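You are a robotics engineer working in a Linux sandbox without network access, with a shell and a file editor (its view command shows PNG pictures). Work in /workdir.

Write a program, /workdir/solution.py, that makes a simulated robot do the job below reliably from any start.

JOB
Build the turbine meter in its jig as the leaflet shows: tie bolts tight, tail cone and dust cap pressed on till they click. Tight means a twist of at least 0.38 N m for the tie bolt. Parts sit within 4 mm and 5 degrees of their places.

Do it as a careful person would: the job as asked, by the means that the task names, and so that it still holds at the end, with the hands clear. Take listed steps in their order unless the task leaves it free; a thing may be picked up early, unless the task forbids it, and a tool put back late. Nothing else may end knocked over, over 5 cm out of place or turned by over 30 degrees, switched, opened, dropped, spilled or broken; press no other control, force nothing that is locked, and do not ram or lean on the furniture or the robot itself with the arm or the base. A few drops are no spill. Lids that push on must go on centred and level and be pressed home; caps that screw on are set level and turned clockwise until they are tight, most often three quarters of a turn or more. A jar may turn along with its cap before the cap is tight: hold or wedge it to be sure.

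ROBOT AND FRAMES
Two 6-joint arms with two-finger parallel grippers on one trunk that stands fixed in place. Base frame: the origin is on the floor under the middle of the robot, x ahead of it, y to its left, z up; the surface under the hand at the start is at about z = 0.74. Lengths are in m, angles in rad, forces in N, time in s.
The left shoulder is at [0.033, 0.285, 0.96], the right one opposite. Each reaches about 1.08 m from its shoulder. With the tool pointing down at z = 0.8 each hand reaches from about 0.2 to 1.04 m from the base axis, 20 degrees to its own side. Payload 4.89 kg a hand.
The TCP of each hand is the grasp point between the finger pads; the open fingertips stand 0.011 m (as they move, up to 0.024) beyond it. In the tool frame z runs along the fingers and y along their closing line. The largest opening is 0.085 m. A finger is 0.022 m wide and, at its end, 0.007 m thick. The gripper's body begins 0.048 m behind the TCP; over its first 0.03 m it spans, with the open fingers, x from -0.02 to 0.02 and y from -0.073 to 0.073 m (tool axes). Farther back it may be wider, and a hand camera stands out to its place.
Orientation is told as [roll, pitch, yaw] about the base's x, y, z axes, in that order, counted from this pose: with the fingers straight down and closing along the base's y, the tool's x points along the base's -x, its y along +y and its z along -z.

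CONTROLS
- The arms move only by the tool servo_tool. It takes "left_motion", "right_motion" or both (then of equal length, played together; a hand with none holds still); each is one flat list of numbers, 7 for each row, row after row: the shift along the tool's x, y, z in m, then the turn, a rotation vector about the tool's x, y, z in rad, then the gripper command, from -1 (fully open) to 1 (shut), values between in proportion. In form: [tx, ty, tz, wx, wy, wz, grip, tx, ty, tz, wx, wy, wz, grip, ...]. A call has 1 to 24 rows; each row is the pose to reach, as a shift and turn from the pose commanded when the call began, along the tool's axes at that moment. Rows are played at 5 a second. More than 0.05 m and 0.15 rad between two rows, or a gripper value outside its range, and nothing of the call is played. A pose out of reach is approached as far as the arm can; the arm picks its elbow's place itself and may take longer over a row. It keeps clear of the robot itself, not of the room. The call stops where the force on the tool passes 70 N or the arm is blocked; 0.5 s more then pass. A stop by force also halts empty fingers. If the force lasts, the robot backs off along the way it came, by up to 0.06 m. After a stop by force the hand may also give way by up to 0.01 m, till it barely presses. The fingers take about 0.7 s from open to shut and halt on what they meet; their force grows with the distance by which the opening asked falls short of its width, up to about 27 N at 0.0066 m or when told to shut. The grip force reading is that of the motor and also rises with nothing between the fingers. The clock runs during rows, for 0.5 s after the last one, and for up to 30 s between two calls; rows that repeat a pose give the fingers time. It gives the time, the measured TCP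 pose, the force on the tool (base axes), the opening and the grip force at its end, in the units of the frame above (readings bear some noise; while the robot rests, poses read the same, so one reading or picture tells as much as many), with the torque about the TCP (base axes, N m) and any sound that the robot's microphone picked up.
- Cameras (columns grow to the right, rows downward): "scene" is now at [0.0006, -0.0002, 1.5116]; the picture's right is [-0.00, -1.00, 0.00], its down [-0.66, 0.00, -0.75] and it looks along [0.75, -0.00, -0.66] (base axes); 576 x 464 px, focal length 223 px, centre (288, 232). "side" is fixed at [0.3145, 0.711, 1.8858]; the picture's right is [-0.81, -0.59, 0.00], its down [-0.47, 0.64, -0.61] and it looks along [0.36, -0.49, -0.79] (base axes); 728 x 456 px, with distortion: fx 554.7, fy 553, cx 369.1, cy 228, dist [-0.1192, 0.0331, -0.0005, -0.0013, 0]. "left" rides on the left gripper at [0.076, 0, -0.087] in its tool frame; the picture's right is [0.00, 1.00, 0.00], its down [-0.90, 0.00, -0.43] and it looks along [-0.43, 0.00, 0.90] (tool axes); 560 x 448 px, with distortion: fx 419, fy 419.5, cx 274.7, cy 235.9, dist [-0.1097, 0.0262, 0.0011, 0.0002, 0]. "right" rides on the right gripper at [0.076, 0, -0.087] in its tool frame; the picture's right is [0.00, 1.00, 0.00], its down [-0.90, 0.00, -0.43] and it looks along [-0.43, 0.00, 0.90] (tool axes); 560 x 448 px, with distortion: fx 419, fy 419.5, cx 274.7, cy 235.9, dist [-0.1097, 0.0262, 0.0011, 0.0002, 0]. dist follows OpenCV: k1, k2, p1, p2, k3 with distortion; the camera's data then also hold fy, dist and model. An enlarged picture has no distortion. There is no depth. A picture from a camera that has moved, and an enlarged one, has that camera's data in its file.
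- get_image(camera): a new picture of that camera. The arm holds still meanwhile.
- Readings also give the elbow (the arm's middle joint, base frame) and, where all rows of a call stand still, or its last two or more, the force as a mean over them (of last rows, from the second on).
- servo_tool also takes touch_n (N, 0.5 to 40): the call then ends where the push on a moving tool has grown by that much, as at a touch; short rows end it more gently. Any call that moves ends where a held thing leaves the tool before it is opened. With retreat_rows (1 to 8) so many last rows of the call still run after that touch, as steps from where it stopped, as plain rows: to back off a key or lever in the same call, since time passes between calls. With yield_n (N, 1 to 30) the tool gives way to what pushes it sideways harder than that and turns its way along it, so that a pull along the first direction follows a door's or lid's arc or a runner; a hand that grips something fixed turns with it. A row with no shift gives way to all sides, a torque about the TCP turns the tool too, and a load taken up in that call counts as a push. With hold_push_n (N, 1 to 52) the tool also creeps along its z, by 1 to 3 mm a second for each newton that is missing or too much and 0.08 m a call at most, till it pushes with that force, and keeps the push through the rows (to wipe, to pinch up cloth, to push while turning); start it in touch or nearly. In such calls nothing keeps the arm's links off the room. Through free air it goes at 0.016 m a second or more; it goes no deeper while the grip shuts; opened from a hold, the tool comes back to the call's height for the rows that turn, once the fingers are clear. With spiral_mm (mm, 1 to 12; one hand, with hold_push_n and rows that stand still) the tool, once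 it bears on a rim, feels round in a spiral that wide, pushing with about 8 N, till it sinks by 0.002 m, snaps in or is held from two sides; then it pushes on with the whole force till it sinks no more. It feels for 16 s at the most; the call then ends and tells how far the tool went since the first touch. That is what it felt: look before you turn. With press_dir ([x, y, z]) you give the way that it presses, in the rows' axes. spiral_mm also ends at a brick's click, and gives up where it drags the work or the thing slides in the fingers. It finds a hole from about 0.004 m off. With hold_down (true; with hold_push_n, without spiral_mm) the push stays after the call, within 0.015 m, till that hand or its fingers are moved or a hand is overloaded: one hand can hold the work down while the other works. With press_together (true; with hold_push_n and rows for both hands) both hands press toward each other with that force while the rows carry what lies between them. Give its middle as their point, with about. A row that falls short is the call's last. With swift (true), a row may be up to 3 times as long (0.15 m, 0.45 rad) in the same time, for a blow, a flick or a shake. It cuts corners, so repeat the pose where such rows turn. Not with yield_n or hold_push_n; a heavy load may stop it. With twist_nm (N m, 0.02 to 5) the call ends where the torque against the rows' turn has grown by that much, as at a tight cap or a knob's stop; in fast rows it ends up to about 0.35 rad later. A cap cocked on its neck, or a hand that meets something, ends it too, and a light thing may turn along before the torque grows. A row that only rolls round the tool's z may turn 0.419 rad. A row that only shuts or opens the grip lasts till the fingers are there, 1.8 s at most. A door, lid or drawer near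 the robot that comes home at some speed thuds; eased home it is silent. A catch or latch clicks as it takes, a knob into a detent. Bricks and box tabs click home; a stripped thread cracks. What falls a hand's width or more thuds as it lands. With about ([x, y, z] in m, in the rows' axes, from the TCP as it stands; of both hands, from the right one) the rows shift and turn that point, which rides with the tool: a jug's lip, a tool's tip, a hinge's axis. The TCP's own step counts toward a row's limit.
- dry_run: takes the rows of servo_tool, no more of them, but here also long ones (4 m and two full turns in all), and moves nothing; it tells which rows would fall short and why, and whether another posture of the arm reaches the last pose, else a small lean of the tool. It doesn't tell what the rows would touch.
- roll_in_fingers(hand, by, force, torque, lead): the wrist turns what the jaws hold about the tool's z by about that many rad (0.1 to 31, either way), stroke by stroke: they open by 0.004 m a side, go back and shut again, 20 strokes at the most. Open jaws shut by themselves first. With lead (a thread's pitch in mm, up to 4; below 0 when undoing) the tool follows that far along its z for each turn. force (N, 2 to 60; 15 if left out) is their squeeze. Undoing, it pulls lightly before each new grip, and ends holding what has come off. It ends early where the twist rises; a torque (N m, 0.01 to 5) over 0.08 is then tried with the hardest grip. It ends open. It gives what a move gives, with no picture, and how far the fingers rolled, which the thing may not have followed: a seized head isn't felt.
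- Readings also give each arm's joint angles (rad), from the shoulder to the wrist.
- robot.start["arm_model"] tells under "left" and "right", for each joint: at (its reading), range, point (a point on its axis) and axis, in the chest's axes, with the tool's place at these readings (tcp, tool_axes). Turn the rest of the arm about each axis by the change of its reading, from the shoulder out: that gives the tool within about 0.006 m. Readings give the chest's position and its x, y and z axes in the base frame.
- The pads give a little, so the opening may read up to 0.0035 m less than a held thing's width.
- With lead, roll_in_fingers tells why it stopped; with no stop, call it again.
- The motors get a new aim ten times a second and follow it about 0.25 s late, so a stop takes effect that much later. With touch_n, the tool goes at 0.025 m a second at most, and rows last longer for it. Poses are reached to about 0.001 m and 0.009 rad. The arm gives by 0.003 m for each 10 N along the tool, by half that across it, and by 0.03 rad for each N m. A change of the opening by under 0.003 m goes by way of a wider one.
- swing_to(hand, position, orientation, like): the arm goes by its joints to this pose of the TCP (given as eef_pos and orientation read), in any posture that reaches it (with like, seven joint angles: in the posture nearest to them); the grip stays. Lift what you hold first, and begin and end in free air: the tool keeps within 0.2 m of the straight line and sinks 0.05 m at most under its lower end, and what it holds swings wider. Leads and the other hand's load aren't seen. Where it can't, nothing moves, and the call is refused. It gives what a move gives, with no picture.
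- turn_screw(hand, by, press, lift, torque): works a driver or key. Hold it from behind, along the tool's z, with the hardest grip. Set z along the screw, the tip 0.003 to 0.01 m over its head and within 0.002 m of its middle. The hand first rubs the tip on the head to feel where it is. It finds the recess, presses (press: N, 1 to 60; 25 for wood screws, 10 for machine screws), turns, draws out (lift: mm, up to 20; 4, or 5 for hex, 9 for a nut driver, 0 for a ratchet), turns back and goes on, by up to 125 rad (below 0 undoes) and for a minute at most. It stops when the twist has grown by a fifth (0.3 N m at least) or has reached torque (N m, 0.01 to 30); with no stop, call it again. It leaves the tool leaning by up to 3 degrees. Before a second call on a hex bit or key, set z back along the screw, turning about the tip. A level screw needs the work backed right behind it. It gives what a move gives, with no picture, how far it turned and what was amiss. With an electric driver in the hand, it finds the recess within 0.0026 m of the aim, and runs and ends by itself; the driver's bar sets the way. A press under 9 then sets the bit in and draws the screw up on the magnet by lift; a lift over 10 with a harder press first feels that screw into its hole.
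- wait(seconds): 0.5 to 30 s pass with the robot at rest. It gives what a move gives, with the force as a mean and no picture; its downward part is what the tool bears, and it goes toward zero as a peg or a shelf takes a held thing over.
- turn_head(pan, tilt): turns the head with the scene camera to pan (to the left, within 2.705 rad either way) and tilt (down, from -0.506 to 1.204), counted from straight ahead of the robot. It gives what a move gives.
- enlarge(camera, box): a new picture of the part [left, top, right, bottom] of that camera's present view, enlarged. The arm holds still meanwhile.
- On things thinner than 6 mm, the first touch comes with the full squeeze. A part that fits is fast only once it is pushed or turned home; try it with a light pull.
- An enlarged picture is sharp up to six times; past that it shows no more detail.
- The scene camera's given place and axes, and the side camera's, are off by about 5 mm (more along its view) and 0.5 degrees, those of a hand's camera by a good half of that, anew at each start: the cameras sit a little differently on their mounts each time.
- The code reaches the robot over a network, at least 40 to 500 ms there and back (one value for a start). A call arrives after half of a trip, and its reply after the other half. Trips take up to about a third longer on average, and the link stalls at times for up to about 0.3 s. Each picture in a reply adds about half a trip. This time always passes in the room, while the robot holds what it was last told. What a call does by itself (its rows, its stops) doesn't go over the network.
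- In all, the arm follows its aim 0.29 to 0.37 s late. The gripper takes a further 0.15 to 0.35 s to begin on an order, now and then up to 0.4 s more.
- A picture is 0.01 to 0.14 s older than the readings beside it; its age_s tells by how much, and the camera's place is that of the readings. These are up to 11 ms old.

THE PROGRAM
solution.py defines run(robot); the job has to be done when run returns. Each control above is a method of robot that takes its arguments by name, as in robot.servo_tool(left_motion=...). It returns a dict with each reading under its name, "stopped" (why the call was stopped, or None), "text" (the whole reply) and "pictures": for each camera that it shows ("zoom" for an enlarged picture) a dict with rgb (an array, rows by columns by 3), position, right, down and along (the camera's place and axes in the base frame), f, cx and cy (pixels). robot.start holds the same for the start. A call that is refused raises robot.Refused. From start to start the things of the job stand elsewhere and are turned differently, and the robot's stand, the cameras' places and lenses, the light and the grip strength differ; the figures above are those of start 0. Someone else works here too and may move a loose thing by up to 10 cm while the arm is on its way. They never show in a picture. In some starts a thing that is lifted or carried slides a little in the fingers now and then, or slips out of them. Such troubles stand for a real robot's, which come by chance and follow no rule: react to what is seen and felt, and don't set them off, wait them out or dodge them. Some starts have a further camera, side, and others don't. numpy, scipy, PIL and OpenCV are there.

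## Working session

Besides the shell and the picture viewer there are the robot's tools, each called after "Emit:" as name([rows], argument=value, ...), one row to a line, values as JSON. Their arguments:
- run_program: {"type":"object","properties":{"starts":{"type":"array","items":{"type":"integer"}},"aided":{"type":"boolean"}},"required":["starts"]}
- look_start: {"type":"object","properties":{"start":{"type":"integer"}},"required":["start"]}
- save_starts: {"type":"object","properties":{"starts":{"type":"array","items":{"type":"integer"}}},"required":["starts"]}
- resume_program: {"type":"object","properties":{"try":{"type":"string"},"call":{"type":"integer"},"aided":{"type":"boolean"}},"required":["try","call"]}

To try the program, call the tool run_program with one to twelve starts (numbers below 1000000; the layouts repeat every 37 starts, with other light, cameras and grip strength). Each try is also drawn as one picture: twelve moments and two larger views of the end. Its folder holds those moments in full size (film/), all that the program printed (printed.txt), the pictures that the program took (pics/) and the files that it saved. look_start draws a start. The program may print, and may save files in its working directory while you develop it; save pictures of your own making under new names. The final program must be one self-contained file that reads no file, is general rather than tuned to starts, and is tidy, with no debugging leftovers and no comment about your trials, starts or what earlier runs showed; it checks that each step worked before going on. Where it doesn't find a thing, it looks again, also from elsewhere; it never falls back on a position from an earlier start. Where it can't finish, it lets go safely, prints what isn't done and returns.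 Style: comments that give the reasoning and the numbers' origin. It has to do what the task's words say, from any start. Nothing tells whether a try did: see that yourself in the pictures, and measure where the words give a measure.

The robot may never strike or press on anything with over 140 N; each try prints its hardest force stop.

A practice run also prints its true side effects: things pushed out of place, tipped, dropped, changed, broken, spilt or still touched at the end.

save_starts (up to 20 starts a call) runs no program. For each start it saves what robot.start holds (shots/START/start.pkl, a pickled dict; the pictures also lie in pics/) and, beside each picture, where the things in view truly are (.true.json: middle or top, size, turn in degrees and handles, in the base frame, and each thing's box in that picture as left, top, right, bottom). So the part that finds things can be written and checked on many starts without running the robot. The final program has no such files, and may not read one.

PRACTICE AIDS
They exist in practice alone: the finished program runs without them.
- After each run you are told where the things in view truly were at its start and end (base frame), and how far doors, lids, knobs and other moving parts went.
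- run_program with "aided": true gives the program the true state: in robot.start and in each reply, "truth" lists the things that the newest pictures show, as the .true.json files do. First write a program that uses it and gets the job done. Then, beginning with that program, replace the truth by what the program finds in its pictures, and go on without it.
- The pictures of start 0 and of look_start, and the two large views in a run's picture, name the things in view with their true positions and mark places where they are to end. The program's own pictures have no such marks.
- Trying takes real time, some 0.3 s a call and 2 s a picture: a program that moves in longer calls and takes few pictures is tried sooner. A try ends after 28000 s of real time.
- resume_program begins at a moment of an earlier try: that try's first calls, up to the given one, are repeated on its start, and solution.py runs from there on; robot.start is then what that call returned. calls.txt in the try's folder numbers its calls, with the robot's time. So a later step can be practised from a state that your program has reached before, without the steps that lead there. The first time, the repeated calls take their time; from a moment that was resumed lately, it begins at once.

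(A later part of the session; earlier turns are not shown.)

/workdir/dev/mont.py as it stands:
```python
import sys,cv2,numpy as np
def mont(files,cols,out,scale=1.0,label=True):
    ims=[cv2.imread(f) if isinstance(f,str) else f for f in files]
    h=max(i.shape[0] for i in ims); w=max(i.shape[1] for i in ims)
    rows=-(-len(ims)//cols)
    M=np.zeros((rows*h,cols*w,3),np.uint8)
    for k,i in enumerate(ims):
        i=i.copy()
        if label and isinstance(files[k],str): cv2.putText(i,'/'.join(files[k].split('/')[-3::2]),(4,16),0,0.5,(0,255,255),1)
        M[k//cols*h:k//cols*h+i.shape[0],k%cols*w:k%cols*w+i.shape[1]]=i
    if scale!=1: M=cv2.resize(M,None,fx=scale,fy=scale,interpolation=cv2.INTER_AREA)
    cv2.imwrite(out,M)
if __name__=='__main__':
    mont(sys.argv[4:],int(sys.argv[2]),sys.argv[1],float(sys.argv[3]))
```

View /workdir/runs/025_start72/film.png

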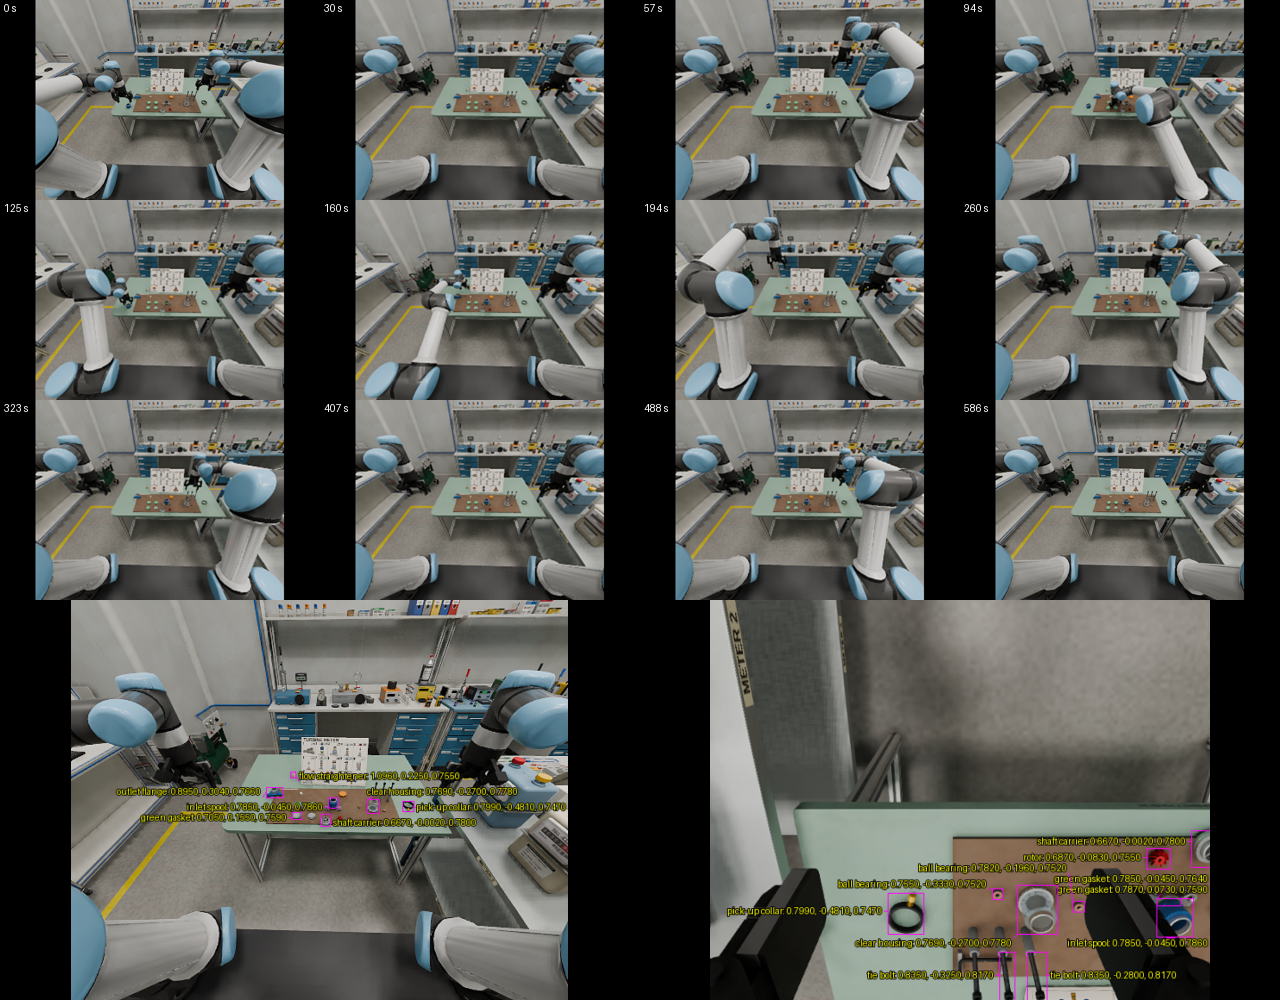

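```bash
cd /workdir && awk '$1>=1610 && $1<=1800' runs/025_start52/notes.txt | cut -c1-150; echo ...; awk '$1>=3440 && $1<=3540' runs/025_start52/notes.txt | cut -c1-150; cat dev/ev.py; cat dev/log.py
```

```text
 1611 free -168.08 -0.03 [0.60 0.00 -0.30] [0.09 0.27 -0.91]
 1612 stroke right -454.50 126.00
 1616 rectify mark 0.47 [-1.01 0.02 0.00] #181
 1616 head bolt [0.88 -0.12 0.25] (-23.8 34.5 143.2 l0.0 y0)
 1616 rectify mark 0.27 [0.00 -0.00 0.00] #180
 1616 rectify mark 0.31 [0.11 0.05 0.00] #181
 1616 tip2 key #181
 1616 tip key 0.65 [0.55 0.29 -0.13] #180
 1619 rectify mark 0.48 [-0.95 0.01 0.00] #183
 1619 head bolt [0.98 0.22 0.38] (-23.7 34.9 143.4 l0.0 y0)
 1619 rectify mark 0.33 [-0.01 0.01 0.00] #182
 1619 rectify mark 0.33 [-0.36 -0.07 0.00] #183
 1619 tip2 key #183
 1619 tip key 0.71 [-0.36 -0.02 -0.43] #182
 1619 grip is [-0.83 -0.27 5.28] 4.60
 1631 set [0.31 -1.44 -6.27]
 1635 run IN False 126.27 [0.99 -1.25 -8.50] [0.10 0.00 4.50] 0.00
 1637 free -576.77 -0.02 [0.80 0.30 2.90] [0.78 -0.97 -8.57]
 1642 rectify mark 0.49 [-0.69 -0.28 0.00] #185
 1642 head bolt [1.54 0.60 0.04] (-22.1 35.5 143.4 l0.0 y0)
 1642 rectify mark 0.28 [-0.05 0.09 0.00] #184
 1642 rectify mark 0.35 [-0.20 -0.02 0.00] #185
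 1642 tip2 key #185
 1642 tip key 0.65 [0.40 -0.19 -4.11] #184
 1644 rectify mark 0.51 [-0.61 -0.23 0.00] #187
 1644 head bolt [0.99 -0.12 1.29] (-22.7 34.8 144.6 l0.0 y0)
 1644 rectify mark 0.30 [0.05 -0.02 0.00] #186
 1644 rectify mark 0.34 [0.49 -1.16 0.00] #187
 1644 tip2 key #187
 1644 tip key 0.68 [0.86 -0.03 0.93] #186
 1644 grip is [-0.83 -0.27 8.37] 5.34
 1654 rectify mark 0.86 [-1.70 0.40 0.00] #189
 1654 rectify mark 0.85 [1.04 -0.61 -0.00] #188
 1654 hold2 hex key #189
 1654 hold hex key 0.86 [-0.75 -0.93 1.29] [0.75 -1.67 0.84] #188
 1659 aim [0.40 0.02 -0.14] None
 1669 push 6 [-0.33 0.13 0.37] [-0.50 -1.10 0.40] stopped in row 18 (right hand): the force on the tool changed by as much as was asked
 1673 check hex key 0.85 [0.89 -0.00 -0.05] 0.40 0.16 #190
 1673 plan hex key right 20.80 [0.02 -1.62] (935.1 -367.8 837.4 l30.0 y-90) (934.4 -367.4 837.4 l30.0 y-90)
 1674 locate hex key 0.79 (933.6 -374.5 749.0 l0.0 y86) 0.00 #191
 1681 down [0.38 0.14 -0.05] None
 1683 grip 6.10 [2.90 0.30 -0.20] 23.30
 1685 stroke right -454.50 126.00
 1695 rectify mark 0.50 [-0.61 0.24 0.00] #193
 1695 head bolt [0.63 0.76 -1.23] (-22.1 35.5 143.4 l0.0 y0)
 1695 rectify mark 0.27 [-0.03 0.01 0.00] #192
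 1695 rectify mark 0.31 [-0.35 -0.04 0.00] #193
 1695 tip2 key #193
 1695 tip key 0.61 [-0.19 -0.42 -0.24] #192
 1697 rectify mark 0.50 [-0.54 0.31 0.00] #195
 1697 head bolt [0.48 0.65 -1.15] (-22.2 35.4 143.5 l0.0 y0)
 1697 rectify mark 0.33 [-0.05 0.04 0.00] #194
 1697 rectify mark 0.31 [0.18 -0.14 0.00] #195
 1697 tip2 key #195
 1697 tip key 0.66 [0.56 -0.05 0.55] #194
 1697 grip is [0.45 0.22 -0.29] 0.15
 1709 set [0.90 -0.27 -4.85]
 1713 run IN False 126.05 [0.48 0.52 -12.55] [1.10 0.30 4.60] 0.00
 1715 free -576.55 -0.03 [-0.50 0.00 1.20] [0.55 -0.06 -12.49]
 1720 rectify mark 0.55 [-0.49 0.37 0.00] #197
 1720 head bolt [0.84 -0.55 -0.44] (-21.4 34.9 143.1 l0.0 y0)
 1720 rectify mark 0.27 [0.02 -0.02 0.00] #196
 1720 rectify mark 0.34 [-0.58 0.21 0.00] #197
 1720 tip2 key #197
 1720 tip key 0.61 [-0.39 0.11 -0.84] #196
 1722 rectify mark 0.54 [-0.45 0.39 0.00] #199
 1722 head bolt [0.64 -0.64 -0.26] (-21.6 34.8 143.2 l0.0 y0)
 1722 rectify mark 0.32 [0.00 0.00 0.00] #198
 1722 rectify mark 0.30 [-0.26 0.09 0.00] #199
 1722 tip2 key #199
 1722 tip key 0.68 [0.50 -0.05 0.54] #198
 1722 grip is [0.45 0.22 0.00] 0.23
 1734 set [0.26 -1.61 -5.66]
 1738 run IN False 126.27 [0.43 -1.99 -7.74] [0.40 -0.30 4.90] 0.00
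 1740 free -576.77 -0.03 [0.50 -0.40 3.20] [0.49 -1.78 -7.55]
 1745 rectify mark 0.50 [-0.47 0.31 0.00] #201
 1745 head bolt [0.57 -0.19 1.71] (-21.0 34.6 144.9 l0.0 y0)
 1745 rectify mark 0.29 [0.00 -0.00 0.00] #200
 1745 rectify mark 0.11 [-0.06 0.03 -0.00] #201
 1745 tip2 key #201
 1745 tip key 0.63 [1.00 0.08 0.69] #200
 1748 rectify mark 0.50 [-0.45 0.31 0.00] #203
 1748 head bolt [0.51 0.48 0.17] (-21.1 35.3 143.4 l0.0 y0)
 1748 rectify mark 0.30 [-0.06 0.04 0.00] #202
 1748 rectify mark 0.33 [-0.51 0.02 0.00] #203
 1748 tip2 key #203
 1748 tip key 0.66 [-0.99 -0.11 -1.22] #202
 1748 grip is [0.44 0.22 0.54] 0.24
 1757 set [0.40 -0.40 -6.52]
 1761 run IN False 125.88 [-0.28 0.00 -12.40] [0.70 0.40 0.70] 0.00
 1763 free -576.38 -0.01 [-1.00 0.80 0.60] [0.89 -0.23 -9.76]
 1768 rectify mark 0.53 [-0.38 0.51 0.00] #205
 1768 head bolt [0.63 -0.05 -0.33] (-20.4 35.2 143.1 l0.0 y0)
 1768 rectify mark 0.27 [-0.01 0.01 0.00] #204
 1768 rectify mark 0.30 [-0.66 0.12 0.00] #205
 1768 tip2 key #205
 1768 tip key 0.64 [0.06 0.07 -0.33] #204
 1770 rectify mark 0.53 [-0.31 0.53 0.00] #207
 1770 head bolt [0.77 -0.13 -0.35] (-20.3 35.1 143.1 l0.0 y0)
 1770 rectify mark 0.32 [-0.02 0.02 0.00] #206
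 1770 rectify mark 0.30 [-0.57 0.05 0.00] #207
 1770 tip2 key #207
 1770 tip key 0.72 [0.32 -0.04 0.31] #206
 1770 grip is [0.44 0.22 0.52] 0.49
 1782 set [-0.33 0.30 -6.37]
 1786 run IN False 126.07 [-0.25 -0.16 -9.81] [0.10 0.80 0.10] 0.00
 1788 free -576.57 0.01 [-0.40 -0.30 -1.00] [-0.44 -0.01 -11.22]
 1793 rectify mark 0.53 [-0.20 0.61 0.00] #209
 1793 head bolt [0.33 -0.05 -0.12] (-19.9 35.1 142.9 l0.0 y0)
 1793 rectify mark 0.27 [-0.02 0.01 0.00] #208
 1793 rectify mark 0.37 [-0.49 0.08 0.00] #209
 1793 tip2 key #209
 1793 tip key 0.64 [0.21 0.05 -0.19] #208
 1796 rectify mark 0.52 [-0.15 0.61 0.00] #211
 1796 head bolt [0.22 0.24 0.02] (-20.1 35.4 143.1 l0.0 y0)
 1796 rectify mark 0.33 [-0.03 0.01 0.00] #210
 1796 rectify mark 0.40 [-0.64 0.07 0.00] #211
 1796 tip2 key #211
 1796 tip key 0.66 [0.02 -0.07 -0.04] #210
 1796 grip is [0.44 0.22 0.73] 0.63
...
 3440 rectify mark 0.53 [-0.31 0.27 0.00] #483
 3440 head bolt [0.17 -0.18 -0.04] (-21.0 34.9 143.2 l0.0 y0)
 3440 rectify mark 0.29 [-0.00 0.01 0.00] #482
 3440 rectify mark 0.35 [-0.23 0.04 0.00] #483
 3440 tip2 key #483
 3440 tip key 0.65 [-0.16 -0.08 -0.22] #482
 3442 rectify mark 0.52 [-0.40 0.29 0.00] #485
 3442 head bolt [0.19 -0.04 0.01] (-21.0 35.0 143.3 l0.0 y0)
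 3442 rectify mark 0.33 [-0.00 0.00 0.00] #484
 3442 rectify mark 0.33 [-0.33 0.05 0.00] #485
 3442 tip2 key #485
 3442 tip key 0.65 [0.32 0.01 0.30] #484
 3442 grip is [0.12 0.15 -1.67] 0.64
 3453 set [0.25 1.32 -7.18]
 3457 run IN False 126.14 [0.13 1.81 -12.42] [-0.40 0.90 2.40] 0.00
 3459 free -576.64 -0.01 [-0.80 0.60 1.80] [-0.01 0.64 -11.99]
 3464 rectify mark 0.53 [-0.67 0.26 0.00] #487
 3464 head bolt [-0.83 0.96 -1.80] (-21.9 36.0 141.5 l0.0 y0)
 3464 rectify mark 0.94 [-0.01 0.01 0.00] #486
 3464 rectify mark 0.59 [0.58 -0.61 0.00] #487
 3464 tip2 key #487
 3464 tip key 0.61 [2.30 -0.06 1.60] #486
 3464 grip is [0.12 0.15 -3.45] 2.18
 3471 set [-0.49 0.41 -0.32]
 3475 run IN False 126.18 [-0.60 1.14 -5.16] [2.30 0.90 4.50] 0.00
 3478 free -576.68 -0.02 [0.20 1.80 -1.70] [-0.09 0.61 -4.45]
 3482 rectify mark 0.53 [-0.67 0.33 0.00] #489
 3482 head bolt [-0.04 0.38 -1.03] (-21.9 36.3 140.5 l0.0 y0)
 3482 rectify mark 0.93 [-0.00 0.01 0.00] #488
 3482 rectify mark 0.54 [-0.22 -0.00 0.00] #489
 3482 tip2 key #489
 3482 tip key 0.69 [-0.12 0.06 -0.54] #488
 3482 grip is [0.12 0.15 -2.90] 2.10
 3491 set [0.13 0.06 -3.97]
 3495 run IN False 126.02 [0.01 0.39 -5.03] [0.20 0.40 2.70] 0.00
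 3498 free -576.52 -0.03 [-1.10 1.20 0.10] [0.22 0.76 -5.04]
 3502 rectify mark 0.52 [-0.68 0.36 0.00] #491
 3502 head bolt [0.01 -0.20 -0.44] (-21.9 36.1 140.0 l0.0 y0)
 3502 rectify mark 0.94 [-0.00 0.01 0.00] #490
 3502 rectify mark 0.61 [-0.20 -0.02 0.00] #491
 3502 tip2 key #491
 3502 tip key 0.65 [0.61 -0.01 0.01] #490
 3502 grip is [0.12 0.15 -2.96] 2.51
 3511 set [-0.25 0.19 -3.57]
 3515 run IN False 126.03 [-0.22 1.02 -4.94] [-0.40 -0.20 6.20] 0.00
 3518 free -576.53 0.03 [1.60 0.50 3.30] [-0.30 0.99 -4.87]
 3522 rectify mark 0.51 [-0.57 0.33 0.00] #493
 3522 head bolt [0.40 0.39 -0.41] (-21.5 36.5 139.6 l0.0 y0)
 3522 rectify mark 0.93 [-0.00 0.01 0.00] #492
 3522 rectify mark 0.61 [-0.15 -0.07 0.00] #493
 3522 tip2 key #493
 3522 tip key 0.61 [0.51 -0.04 0.14] #492
 3522 grip is [0.12 0.15 -3.15] 2.85
 3530 set [-0.02 0.11 0.40]
 3534 run out False 125.96 [-0.60 0.88 -0.52] [-0.90 -0.30 4.50] 0.00
 3539 rectify mark 0.52 [-0.68 0.34 0.00] #495
 3539 head bolt [-0.32 0.18 -0.34] (-21.8 36.7 139.3 l0.0 y0)
 3539 rectify mark 0.93 [-0.00 0.01 0.00] #494
 3539 rectify mark 0.58 [-0.62 0.02 0.00] #495
 3539 tip2 key #495
 3539 tip key 0.64 [0.20 0.10 -0.47] #494
 3539 grip is [0.12 0.15 -2.70] 2.98
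from dv import *
def events(folder,numbers,out='/workdir/pics/m.png',cols=3,scale=0.8):
    L,vs=load(folder); ims=[]
    for n in numbers:
        v=vs[n]; e=[e for e in L['events'] if e['view']==n]
        if e:
            e=e[-1]; v.camera=e.get('camera',v.camera); v.hands=e.get('hands',v.hands); v.screens=[Thing(getattr(sol,s),f) for s,f in e['screens']]
            im=overlay(v,[(getattr(sol,e['shape']),e['fit'])]) if e['shape'] else v.rgb[...,::-1].copy(); cv2.putText(im,e['line'][:60],(2,14),0,.5,(0,255,255))
        else: im=v.rgb[...,::-1].copy()
        ims.append(im)
    mont(ims,min(cols,len(ims)),out,scale)
if __name__=='__main__': events('/workdir/runs/'+sys.argv[1],[int(x) for x in sys.argv[2:]])


# ---- development aids
import pickle, time
np.set_printoptions(suppress=True, precision=2, linewidth=200)
LOG = {"views": [], "events": [], "moves": [], "lines": []}
STATE = {}
SHAPE_NAMES = {id(v): k for k, v in list(globals().items()) if isinstance(v, Shape)}
_look, _take = Arm.look, Arm.take
def _logged_look(self, *a, **k):
    v = _look(self, *a, **k)
    LOG["views"].append(dict(side=self.side, jpg=cv2.imencode(".jpg", v.rgb[..., ::-1], [cv2.IMWRITE_JPEG_QUALITY, 95])[1], f=v.f, centre=v.centre, tool=v.tool,
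                             opening=v.opening, mount=self.mount, clock=self.reply["clock"]))
    v.number = len(LOG["views"]) - 1
    return v
def _logged_take(self, reply, *a, **k):
    _take(self, reply, *a, **k)
    STATE["clock"] = reply["clock"]
    LOG["moves"].append(dict(side=self.side, goal=a[0] if a else None, tool=self.tool, joints=self.read("joint angles"), force=self.force,
                             moment=self.read("moment"), opening=self.opening, text=reply["text"], clock=reply["clock"], stopped=reply["stopped"]))
Arm.look, Arm.take = _logged_look, _logged_take
def _fmt(x):
    if isinstance(x, np.ndarray) and x.shape == (4, 4):
        up = x if x[2, 2] > 0 else x @ pose(axes=TOOL_DOWN)
        return "(%.1f %.1f %.1f l%.1f y%.0f)" % (*x[:3, 3] * 1000, lean_of(up) / DEG, yaw_of(up) / DEG)
    if isinstance(x, np.ndarray) and x.ndim == 0:
        x = float(x)
    if isinstance(x, (np.ndarray, tuple, list)):
        return "[" + " ".join(_fmt(y) for y in x) + "]"
    if isinstance(x, (float, np.floating)):
        return "%.2f" % x
    return str(x).replace("\n", " | ")
def note(*a, view=None, shape=None, fit=None, guess=None):
    if a[0] == "#": return
    line = "%5.0f " % STATE.get("clock", 0) + " ".join(_fmt(x) for x in a)
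    if view is not None:
        line += " #%d" % view.number
        LOG["events"].append(dict(camera=view.camera, hands=view.hands, what=a[0], name=a[1], view=view.number, shape=SHAPE_NAMES.get(id(shape)), fit=fit, line=line, guess=guess,
                                  screens=[(SHAPE_NAMES[id(t.shape)], t.frame) for t in view.screens]))
    LOG["lines"].append(line)
def save_log(job=None):
    if job is not None and job.board is not None:
        LOG["board"] = job.board
        LOG["mounts"] = {a.side: a.mount for a in job.arms}
    pickle.dump(LOG, open("log.pkl", "wb"))
    open("notes.txt", "w").write("\n".join(LOG["lines"]) + "\n")

class Counting:
    """Counts the calls, so that snapshots can be matched with calls.txt."""
    def __init__(self, robot, count=0): self._robot, self.count = robot, count
    def __getattr__(self, name):
        thing = getattr(self._robot, name)
        if name in ("start", "Refused"): return thing
        def call(**k):
            self.count += 1
            return thing(**k)
        return call
def brief(reply):
    return " | ".join(l.split("; the commanded")[0] for l in reply["text"].split("\n") if l.strip() and not any(w in l for w in ("joints allow", "eef_pos", "orientation:", "elbow", "joint angles", "chest", "head pan", "clock", "grip_width", "grasp_force", "wrist_force", "_moment", "mean force")))
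```

```bash
cd /workdir && cat src/c_vision.py; grep -n "FIELD_\|TROLLEY\|BOLT_HEAD" src/*.py
```

```text
# --------------------------------------------------------------------------
# Fitting shapes to pictures
# --------------------------------------------------------------------------

class View:
    """An undistorted picture with its camera's pose (x right, y down, z ahead)."""
    DIRECTIONS = 12  # edges are sorted by direction in steps of 15 degrees

    def __init__(self, picture, camera=None, tool=None, opening=None):
        self.rgb, self.f = picture["rgb"], picture["f"]
        self.centre = np.array([picture["cx"], picture["cy"]]) - 0.5
        if "dist" in picture:
            lens = np.diag([self.f, picture.get("fy", self.f), 1.0])
            ideal = np.diag([self.f, self.f, 1.0])
            lens[:2, 2] = ideal[:2, 2] = self.centre
            self.rgb = cv2.undistort(self.rgb, lens, np.array(picture["dist"]), None, ideal)
        self.camera = given_camera(picture) if camera is None else camera
        self.tool, self.opening = tool, opening
        self.hands = [] if tool is None else [(tool, finger_boxes(opening))]
        self.image = cv2.GaussianBlur(self.rgb.astype(np.float32), (0, 0), 0.8)
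        # A root evens out contrast, so that black parts show their edges too.
        self.image = 16 * np.sqrt(self.image + 4)
        self.size = np.array(self.rgb.shape[1::-1])
        self.screens = []  # things that may hide what is fitted
        self.unexplained = np.ones(self.rgb.shape[:2], np.float32)
        self._maps = {}

    @property
    def eye(self):
        return self.camera[:3, 3]

    def project(self, points):
        local = (np.asarray(points) - self.eye) @ self.camera[:3, :3]
        return self.f * local[..., :2] / np.maximum(local[..., 2:], 1e-3) + self.centre

    def rays(self, pixels):
        flat = (np.asarray(pixels, float) - self.centre) / self.f
        return np.concatenate([flat, np.ones_like(flat[..., :1])], -1) @ self.camera[:3, :3].T

    def on_plane(self, pixels, point, normal):
        rays = self.rays(pixels)
        return self.eye + rays * ((point - self.eye) @ normal) / (rays @ normal)[..., None]

    def scale(self, point):
        """Pixels to the metre at this point."""
        return self.f / max((point - self.eye) @ self.camera[:3, 2], 0.02)

    def shows(self, points, border=4):
        """Whether points lie in the picture and not behind a hand."""
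        pixels = self.project(points)
        inside = ((pixels > border) & (pixels < self.size - 1 - border)).all(-1)
        for tool, boxes in self.hands:
            eye = carry(inverse(tool), self.eye)
            ray = carry(inverse(tool), points) - eye + 1e-9
            for low, high in boxes:
                enter, leave = (low - 0.5 * MM - eye) / ray, (high + 0.5 * MM - eye) / ray
                first = np.minimum(enter, leave).max(-1)
                inside &= (first > np.maximum(enter, leave).min(-1)) | (first > 1)
        return inside

    def outline(self, shape, frame, whole=True, border=4):
        """The shape's visible edge points: in the room, as pixels, and their normals there."""
        points, tangents = shape.edges(carry(inverse(frame), self.eye), whole)
        points, tangents = carry(frame, points), tangents @ frame[:3, :3].T
        seen = self.shows(points, border)
        for screen in self.screens:
            local = inverse(screen.frame)
            seen &= ~screen.shape.hides(carry(local, points), carry(local, self.eye))
        points, pixels = points[seen], self.project(points[seen])
        along = unit(self.project(points + 0.1 * MM * tangents[seen]) - pixels)
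        return points, pixels, along[:, ::-1] * [1, -1]

    def nearest_edges(self, pixels, normals, reach):
        """How far along each normal the likeliest edge lies, and whether there is one."""
        steps = np.arange(-np.ceil(reach) - 1.5, np.ceil(reach) + 1.6, 0.5)
        lines = []
        for aside in (-1.5, 0, 1.5):
            spots = (pixels + aside * normals[:, ::-1] * [1, -1])[:, None]
            spots = (spots + steps[:, None] * normals[:, None]).astype(np.float32)
            lines.append(cv2.remap(self.image, spots, None, cv2.INTER_LINEAR,
                                   borderMode=cv2.BORDER_REPLICATE))
        mean = sum(lines) / 3
        across = np.linalg.norm(mean[:, 2:] - mean[:, :-2], axis=-1)
        along = np.linalg.norm(lines[2] - lines[0], axis=-1)[:, 2:-2] / 3
        before, here, after, steps = across[:, :-2], across[:, 1:-1], across[:, 2:], steps[2:-2]
        # An edge is a peak above the grain that runs within 25 degrees of the model's.
        peak = (here >= before) & (here > after) & (here > 2) & (along < 0.47 * here)
        merit = peak * np.sqrt(here) * np.exp(-(steps / reach) ** 2 * 1.5)
        best = np.arange(len(pixels)), merit.argmax(1)
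        bend = np.minimum(before[best] - 2 * here[best] + after[best], -1e-6)
        offsets = steps[best[1]] + np.clip(0.25 * (before[best] - after[best]) / bend, -0.5, 0.5)
        return offsets, merit[best] > 0

    def tint(self, pixels):
        """The logarithms of red and of blue against green; shade leaves them alone."""
        colours = cv2.remap(self.rgb, pixels.astype(np.float32), None, cv2.INTER_LINEAR) + 8.0
        return np.log(colours[..., [0, 2]] / colours[..., [1]])

    def explain(self, cloud):
        """Takes the edges of a known thing out of later searches."""
        pixels = np.round(self.project(cloud[self.shows(cloud)])).astype(int)
        if len(pixels):
            dots = np.ones_like(self.unexplained)
            dots[pixels[:, 1], pixels[:, 0]] = 0
            width = 1 + 2 * int(3 * MM * self.scale(cloud.mean(0)))
            self.unexplained *= cv2.erode(dots, np.ones((width, width)))
            self._maps = {}

    def edge_maps(self, shrink):
        """For each direction, how much each pixel of the shrunk picture is an edge of it."""
        if shrink not in self._maps:
            small, wanted = (cv2.resize(each, None, fx=1 / shrink, fy=1 / shrink,
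                                        interpolation=cv2.INTER_AREA)
                             for each in (self.image, self.unexplained))
            dx, dy = (cv2.Sobel(small, -1, *order) / 8 for order in ((1, 0), (0, 1)))
            xx, xy, yy = (dx * dx).sum(-1), (dx * dy).sum(-1), (dy * dy).sum(-1)
            power = xx + yy + 1e-6
            # Shading makes a broad slope; an edge stands out from the slope round it.
            ridge = np.maximum(np.sqrt(power) - 0.85 * cv2.blur(np.sqrt(power), (5, 5)), 0)
            strength = wanted * ridge ** 2 / (ridge ** 2 + 0.8)
            maps = []
            for angle in np.arange(self.DIRECTIONS) * np.pi / self.DIRECTIONS:
                c, s = np.cos(angle), np.sin(angle)
                share = (c * c * xx + 2 * c * s * xy + s * s * yy) / power
                maps.append(cv2.GaussianBlur((strength * share ** 6).astype(np.float32),
                                             (0, 0), 0.8))
            self._maps[shrink] = maps
        return self._maps[shrink]

    def slide(self, shape, frame, doubt, whole=True, grain=0.6 * MM, normal=UP):
        """Slides the shape by up to doubt in the plane of normal. Gives the best match and pose."""
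        middle = carry(frame, shape.middle)
        shrink = max(1, int(round(grain * self.scale(middle))))
        maps = self.edge_maps(shrink)
        # What lies outside the picture counts as not matched, or any scrap would do.
        _, pixels, normals = self.outline(shape, frame, whole, border=-np.inf)
        if len(pixels) < 12:
            return 0.0, frame
        every = 1 + len(pixels) // 250
        cells = np.round((pixels[::every] + 0.5) / shrink - 0.5).astype(int)
        kinds = np.arctan2(normals[::every, 1], normals[::every, 0]) / np.pi * self.DIRECTIONS
        reach = int(doubt * self.scale(middle) / shrink)
        steps = np.arange(-reach, reach + 1) * shrink
        spots = self.project(middle) + np.stack(np.meshgrid(steps, steps), -1)
        shifts = self.on_plane(spots, middle, normal) - middle
        # A straight edge matches anywhere along itself, so a slight slope favours the middle.
        # It steepens beyond doubt, which a glancing view of the plane soon reaches.
        far = (shifts ** 2).sum(-1) / doubt ** 2
        total = (-len(cells) * (0.01 * far + np.maximum(far - 2, 0))).astype(np.float32)
        for (u, v), kind in zip(cells, np.round(kinds).astype(int) % self.DIRECTIONS):
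            left, top = max(u - reach, 0), max(v - reach, 0)
            patch = maps[kind][top:max(v + reach + 1, 0), left:max(u + reach + 1, 0)]
            left, top = left - u + reach, top - v + reach
            total[top:top + patch.shape[0], left:left + patch.shape[1]] += patch
        _, match, _, (column, row) = cv2.minMaxLoc(total)
        return match / len(cells), shifted(frame, shifts[row, column])


def given_camera(picture):
    axes = np.column_stack([picture[name] for name in ("right", "down", "along")])
    return pose(picture["position"], Rotation.from_matrix(axes).as_matrix())


def edge_equations(view, shape, frame, pivot, reach, whole=True):
    """Linear equations for a shift and a turn about pivot that puts the outline on its edges.

    Gives the rows, their right sides in pixels, and for each outline point whether an
    edge lies within reach of it.
    """
    points, pixels, normals = view.outline(shape, frame, whole)
    if len(points) == 0:
        return np.zeros((0, 6)), np.zeros(0), np.zeros(0, bool)
    near = reach * view.scale(points.mean(0))
    reach = max(near, 1.5)
    offsets, found = view.nearest_edges(pixels, normals, reach)
    depth = (points - view.eye) @ view.camera[:3, 2]
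    away = -((pixels - view.centre) * normals).sum(1) / view.f
    pull = np.c_[normals, away] @ view.camera[:3, :3].T * (view.f / depth)[:, None]
    weights = found / np.sqrt(1 + (offsets / (0.3 * reach)) ** 2)
    rows = np.c_[pull, np.cross(points - pivot, pull)] * weights[:, None]
    return rows, offsets * weights, found & (abs(offsets) < max(near, 0.8))


def nudged(frame, step, pivot):
    """The frame after a shift and a turn about pivot."""
    rotation = turn(step[3:])
    return pose(pivot + step[:3] + rotation @ (frame[:3, 3] - pivot), rotation @ frame[:3, :3])


FREE = (20 * MM, 20 * MM, 20 * MM, 0.5, 0.5, 0.5)
STANDING = (20 * MM, 20 * MM, 0.01 * MM, 1e-4, 1e-4, 0.5)
COARSE_TO_FINE = np.array([1.2, 0.9, 0.7, 0.5, 0.4, 0.3, 0.3, 0.25]) * MM


def refine(views, shape, frame, slack=FREE, axes=np.eye(3), whole=True, reaches=COARSE_TO_FINE):
    """Fits the pose to the edges. Gives the share of the outline that is matched, and the pose.

    slack: how far the pose may be from the first guess, along and about the given axes.
    """
    # Neighbouring edge points err together, so each counts as good to about 2 pixels.
    spring = 2 * np.kron(np.eye(2), axes.T) / np.array(slack)[:, None]
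    moved = np.zeros(6)
    for reach in np.maximum(reaches, shape.blur):
        pivot = carry(frame, shape.middle)
        rows, sides, matched = zip(*[edge_equations(view, shape, frame, pivot, reach, whole)
                                     for view in views])
        step = np.linalg.lstsq(np.vstack([*rows, spring]),
                               np.concatenate([*sides, -spring @ moved]), rcond=None)[0]
        frame, moved = nudged(frame, step, pivot), moved + step
    return min(each.mean() if len(each) >= 20 else 0.0 for each in matched), frame


def evidence(views, shape, frame):
    """How many more points of the outline the pictures bear out than not."""
    matched = [edge_equations(view, shape, frame, frame[:3, 3], 0.5 * MM)[2] for view in views]
    return (2 * np.concatenate(matched) - 1).sum()


def best_yaw(view, shape, frame, span, doubt=1.5 * MM, normal=UP):
    """Turns the shape about its axis, within span, to where its extras match best."""
    return best_of(view.slide(shape, spun(frame, angle), doubt, normal=normal)
                   for angle in np.arange(-span / 2, span / 2 + 1e-6, 3 * DEG))


def sighted(views, shape, frame, doubt, grain):
    """Slides the shape in two views, and puts it where their lines of sight cross."""
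    matches, found = zip(*[view.slide(shape, frame, doubt, False, grain, view.camera[:3, 2])
                           for view in views])
    rays = [unit(carry(each, shape.middle) - view.eye) for each, view in zip(found, views)]
    across = [np.eye(3) - np.outer(ray, ray) for ray in rays]
    point = np.linalg.solve(sum(across), sum(each @ view.eye for each, view in zip(across, views)))
    gap = np.linalg.norm(across[0] @ (point - views[0].eye))
    return np.mean(matches) - gap / 0.03, shifted(frame, point - carry(frame, shape.middle))


def rectify(view, shape, frame, doubt):
    """Shifts the view's camera till it shows the shape at this pose. Says whether it could."""
    axes = view.camera[:3, :3]
    seen = view.slide(shape, frame, doubt, grain=0.3 * MM, normal=axes[:, 2])[1]
    match, seen = refine([view], shape, seen, [doubt] * 2 + [1e-5] * 4, axes)
    note("rectify", "mark", match, axes.T @ (seen - frame)[:3, 3] / MM, view=view, shape=shape, fit=seen)
    if match > 0.3:
        view.camera = shifted(view.camera, (frame - seen)[:3, 3])
    return match > 0.3


def attitudes(shape):
    """Axes that sample the ways in which the shape may lie, 6 mm apart at its core's far ends."""
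    step = min(6 * MM / np.hypot(shape.radius, shape.height / 2), 20 * DEG)
    if shape in RODS:
        leans = np.array([70, 80, 90, 100, 110] + [-80, -90, -100] * (shape is KEY)) * DEG
    else:
        leans = np.linspace(0, np.pi, 1 + 2 * round(np.pi / 2 / step))
        leans = leans[leans < (91 if shape in REVERSIBLE else 181) * DEG]
    counts = 1 + (2 * np.pi * abs(np.sin(leans)) / step).astype(int)
    return [about_z(yaw) @ turn([lean, 0, 0]) for lean, count in zip(leans, counts)
            for yaw in np.linspace(0, 2 * np.pi, count, False)]

src/b_shapes.py:206:BOLT_HEAD = Shape([Piece([(0, 0), (6.5, 0), (6.5, 7.3), (5.8, 8), (3.8, 8), (0, 6)],
src/e_board.py:17:FIELD_LOW, FIELD_HIGH = np.array([-0.19, -0.57]), np.array([0.285, 0.57])
src/e_board.py:29:TROLLEY = np.vstack([block((-400, -585, 0), (35, -585, 100), 8),
src/e_parts.py:168:        inside = (place[:2] > FIELD_LOW).all() and (place[:2] < FIELD_HIGH).all()
src/e_parts.py:173:    spots = block((*FIELD_LOW / MM + 20, 0), (*FIELD_HIGH / MM - 20, 0), 65)
src/e_parts.py:189:    plane = carry(board, level_grid(FIELD_LOW + rim, FIELD_HIGH - rim, 0.0, cell))
src/f_bench.py:36:        return np.vstack([carry(self.board, TROLLEY)] + [carry(each, LEAFLET) for each in frames])
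src/f_bench.py:49:            gaps = np.vstack([furniture - joint, (min(x - FIELD_LOW[0], 0), 0, z)]
src/h_key.py:142:        head, bolt.frame = pose(carry(bolt.frame, UP * (BOLT.height - BOLT_HEAD.height))), None
src/h_key.py:147:        head = own.slide(BOLT_HEAD, head, 3 * MM, True, 0.2 * MM, facing)[1]
src/h_key.py:148:        head = refine([own, side], BOLT_HEAD, head, [1 * MM] * 3 + [1e-4] * 3,
src/h_key.py:151:        seen = [rectify(view, BOLT_HEAD, head, 1 * MM) for view in (own, side)][0]
src/h_key.py:153:            drive.head = shifted(head, UP * BOLT_HEAD.height)
src/h_key.py:197:            ending = (drive.head - flange.frame)[2, 3] < 12 * MM + BOLT_HEAD.height + 2 * MM
```

```bash
cd /workdir/dev && export OMP_NUM_THREADS=1 OPENBLAS_NUM_THREADS=1 && sed -n 150,188p ../runs/025_start52/notes.txt | cut -c1-150; python3 ev.py 025_start52 180 181 182 183 486 487; cat dv.py; cd ..; for d in runs/025_* runs/023_*; do grep -A1 " head bolt" $d/notes.txt | grep rectify | awk '{printf "%.1f\n", $4}'; done | sort | uniq -c
```

```text
  603 push 6 [-0.41 -1.21 -0.48] [-0.30 1.70 3.20] 
  607 check outlet flange 0.75 [-0.23 -0.80 -0.28] 0.05 0.21 #62
  607 STEP set a tie bolt
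  607 plan tie bolt right 27.00 [0.09 0.42] (932.7 -330.8 904.7 l16.0 y20) (924.8 -97.1 917.7 l16.7 y20)
  620 locate tie bolt 0.93 (934.9 -329.8 749.0 l0.0 y-0) 0.00 #63
  626 down [0.22 0.73 0.07] None
  627 grip 12.70 [0.30 -0.40 1.00] 24.70
  636 rectify mark 0.66 [-0.89 0.08 0.00] #65
  636 rectify mark 0.79 [-0.11 0.21 0.00] #64
  636 hold2 tie bolt #65
  636 hold tie bolt 0.76 [1.26 -0.97 -1.15] [0.18 0.20 -1.22] #64
  641 aim [-0.32 0.00 0.11] None
  651 push 6 [0.87 0.05 1.41] [-0.10 2.10 0.10] stopped in row 19 (right hand): the force on the tool changed by as much as was asked
  656 check tie bolt 0.85 [2.74 1.15 -0.04] 0.13 -0.00 #66
  656 STEP set a tie bolt
  656 plan tie bolt right 27.00 [0.05 -0.62] (933.7 -374.6 904.4 l8.0 y-40) (861.2 -59.3 917.4 l8.5 y-10)
  661 locate tie bolt 0.87 (935.2 -375.0 749.0 l0.0 y-0) 0.00 #67
  668 down [-0.06 -0.39 0.28] None
  669 grip 12.60 [0.40 0.20 0.90] 24.60
  675 rectify mark 0.60 [-0.81 0.39 0.00] #69
  675 rectify mark 0.77 [-0.32 0.95 0.00] #68
  675 hold2 tie bolt #69
  675 hold tie bolt 0.79 [0.97 0.42 -0.75] [-0.06 -0.22 0.16] #68
  683 aim [-0.26 0.47 0.08] None
  693 push 6 [-1.17 0.65 1.07] [0.40 -0.30 -0.10] stopped in row 19 (right hand): the force on the tool changed by as much as was asked
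  698 check tie bolt 0.94 [-0.97 -1.23 0.34] 0.91 0.00 #70
  698 STEP set a tie bolt
  698 plan tie bolt right 27.00 [0.06 -0.02] (933.4 -420.0 904.4 l8.0 y-10) (861.5 -134.2 917.4 l8.6 y20)
  703 locate tie bolt 0.93 (935.1 -420.3 749.0 l0.0 y-0) 0.00 #71
  708 down [0.53 -0.09 -0.31] None
  709 grip 11.40 [-0.50 -0.50 2.00] 24.70
  715 rectify mark 0.61 [-0.88 0.41 0.00] #73
  715 rectify mark 0.63 [-0.95 0.94 0.00] #72
  715 hold2 tie bolt #73
  715 hold tie bolt 0.76 [1.52 1.32 -0.84] [0.02 0.12 0.02] #72
  723 aim [0.36 -0.61 0.45] None
  733 push 6 [-0.27 -1.77 1.34] [-0.10 0.80 0.50] stopped in row 19 (right hand): the force on the tool changed by as much as was asked
  738 check tie bolt 0.82 [-0.53 -2.71 0.02] 0.49 -0.00 #74
  738 STEP tighten the tie bolts
import sys,pickle,time,glob,json,os; sys.path.insert(0,'/workdir/dev')
import sol; from sol import *
from mont import mont
np.set_printoptions(suppress=True,precision=2,linewidth=170)
def overlay(v,items,k=1,whole=True):
    im=cv2.resize(v.rgb[...,::-1],None,fx=k,fy=k,interpolation=cv2.INTER_CUBIC).copy()
    for shape,T in items:
        P,uv,n=v.outline(shape,T,whole)
        if not len(P): continue
        d,ok=v.nearest_edges(uv,n,max(1.5,0.25e-3*v.scale(P.mean(0))))
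        for u,o in zip((uv+0.5)*k-0.5,ok): cv2.circle(im,(int(round(u[0]*16)),int(round(u[1]*16))),14,(0,255,0) if o else (255,0,255),-1,cv2.LINE_AA,4)
    return im
def show(T): return '%s lean %.1f yaw %.1f'%(T[:3,3]*1000,lean_of(T)/DEG,yaw_of(T)/DEG)

def load(folder):
    L=pickle.load(open(folder+'/log.pkl','rb'))
    vs=[]
    for d in L['views']:
        m=L.get('mounts',{}).get(d['side'],d['mount'])
        pic=dict(rgb=cv2.imdecode(d['jpg'],1)[...,::-1].copy(),f=d['f'],cx=d['centre'][0]+.5,cy=d['centre'][1]+.5)
        v=View(pic,d['tool']@m,d['tool'],d['opening']); v.side=d['side']; v.number=len(vs); vs.append(v)
    return L,vs
def truth(start): 
    out={}
    for f in glob.glob('/workdir/shots/%d/pics/*.true.json'%(start%37)):
        for t in json.load(open(f))['things']: out[(t['name'],tuple(t['centre']))]=t
    return list(out.values())
      1 0.2
    128 0.3
      1 0.5
      4 0.8
    550 0.9
    572 1.0
```

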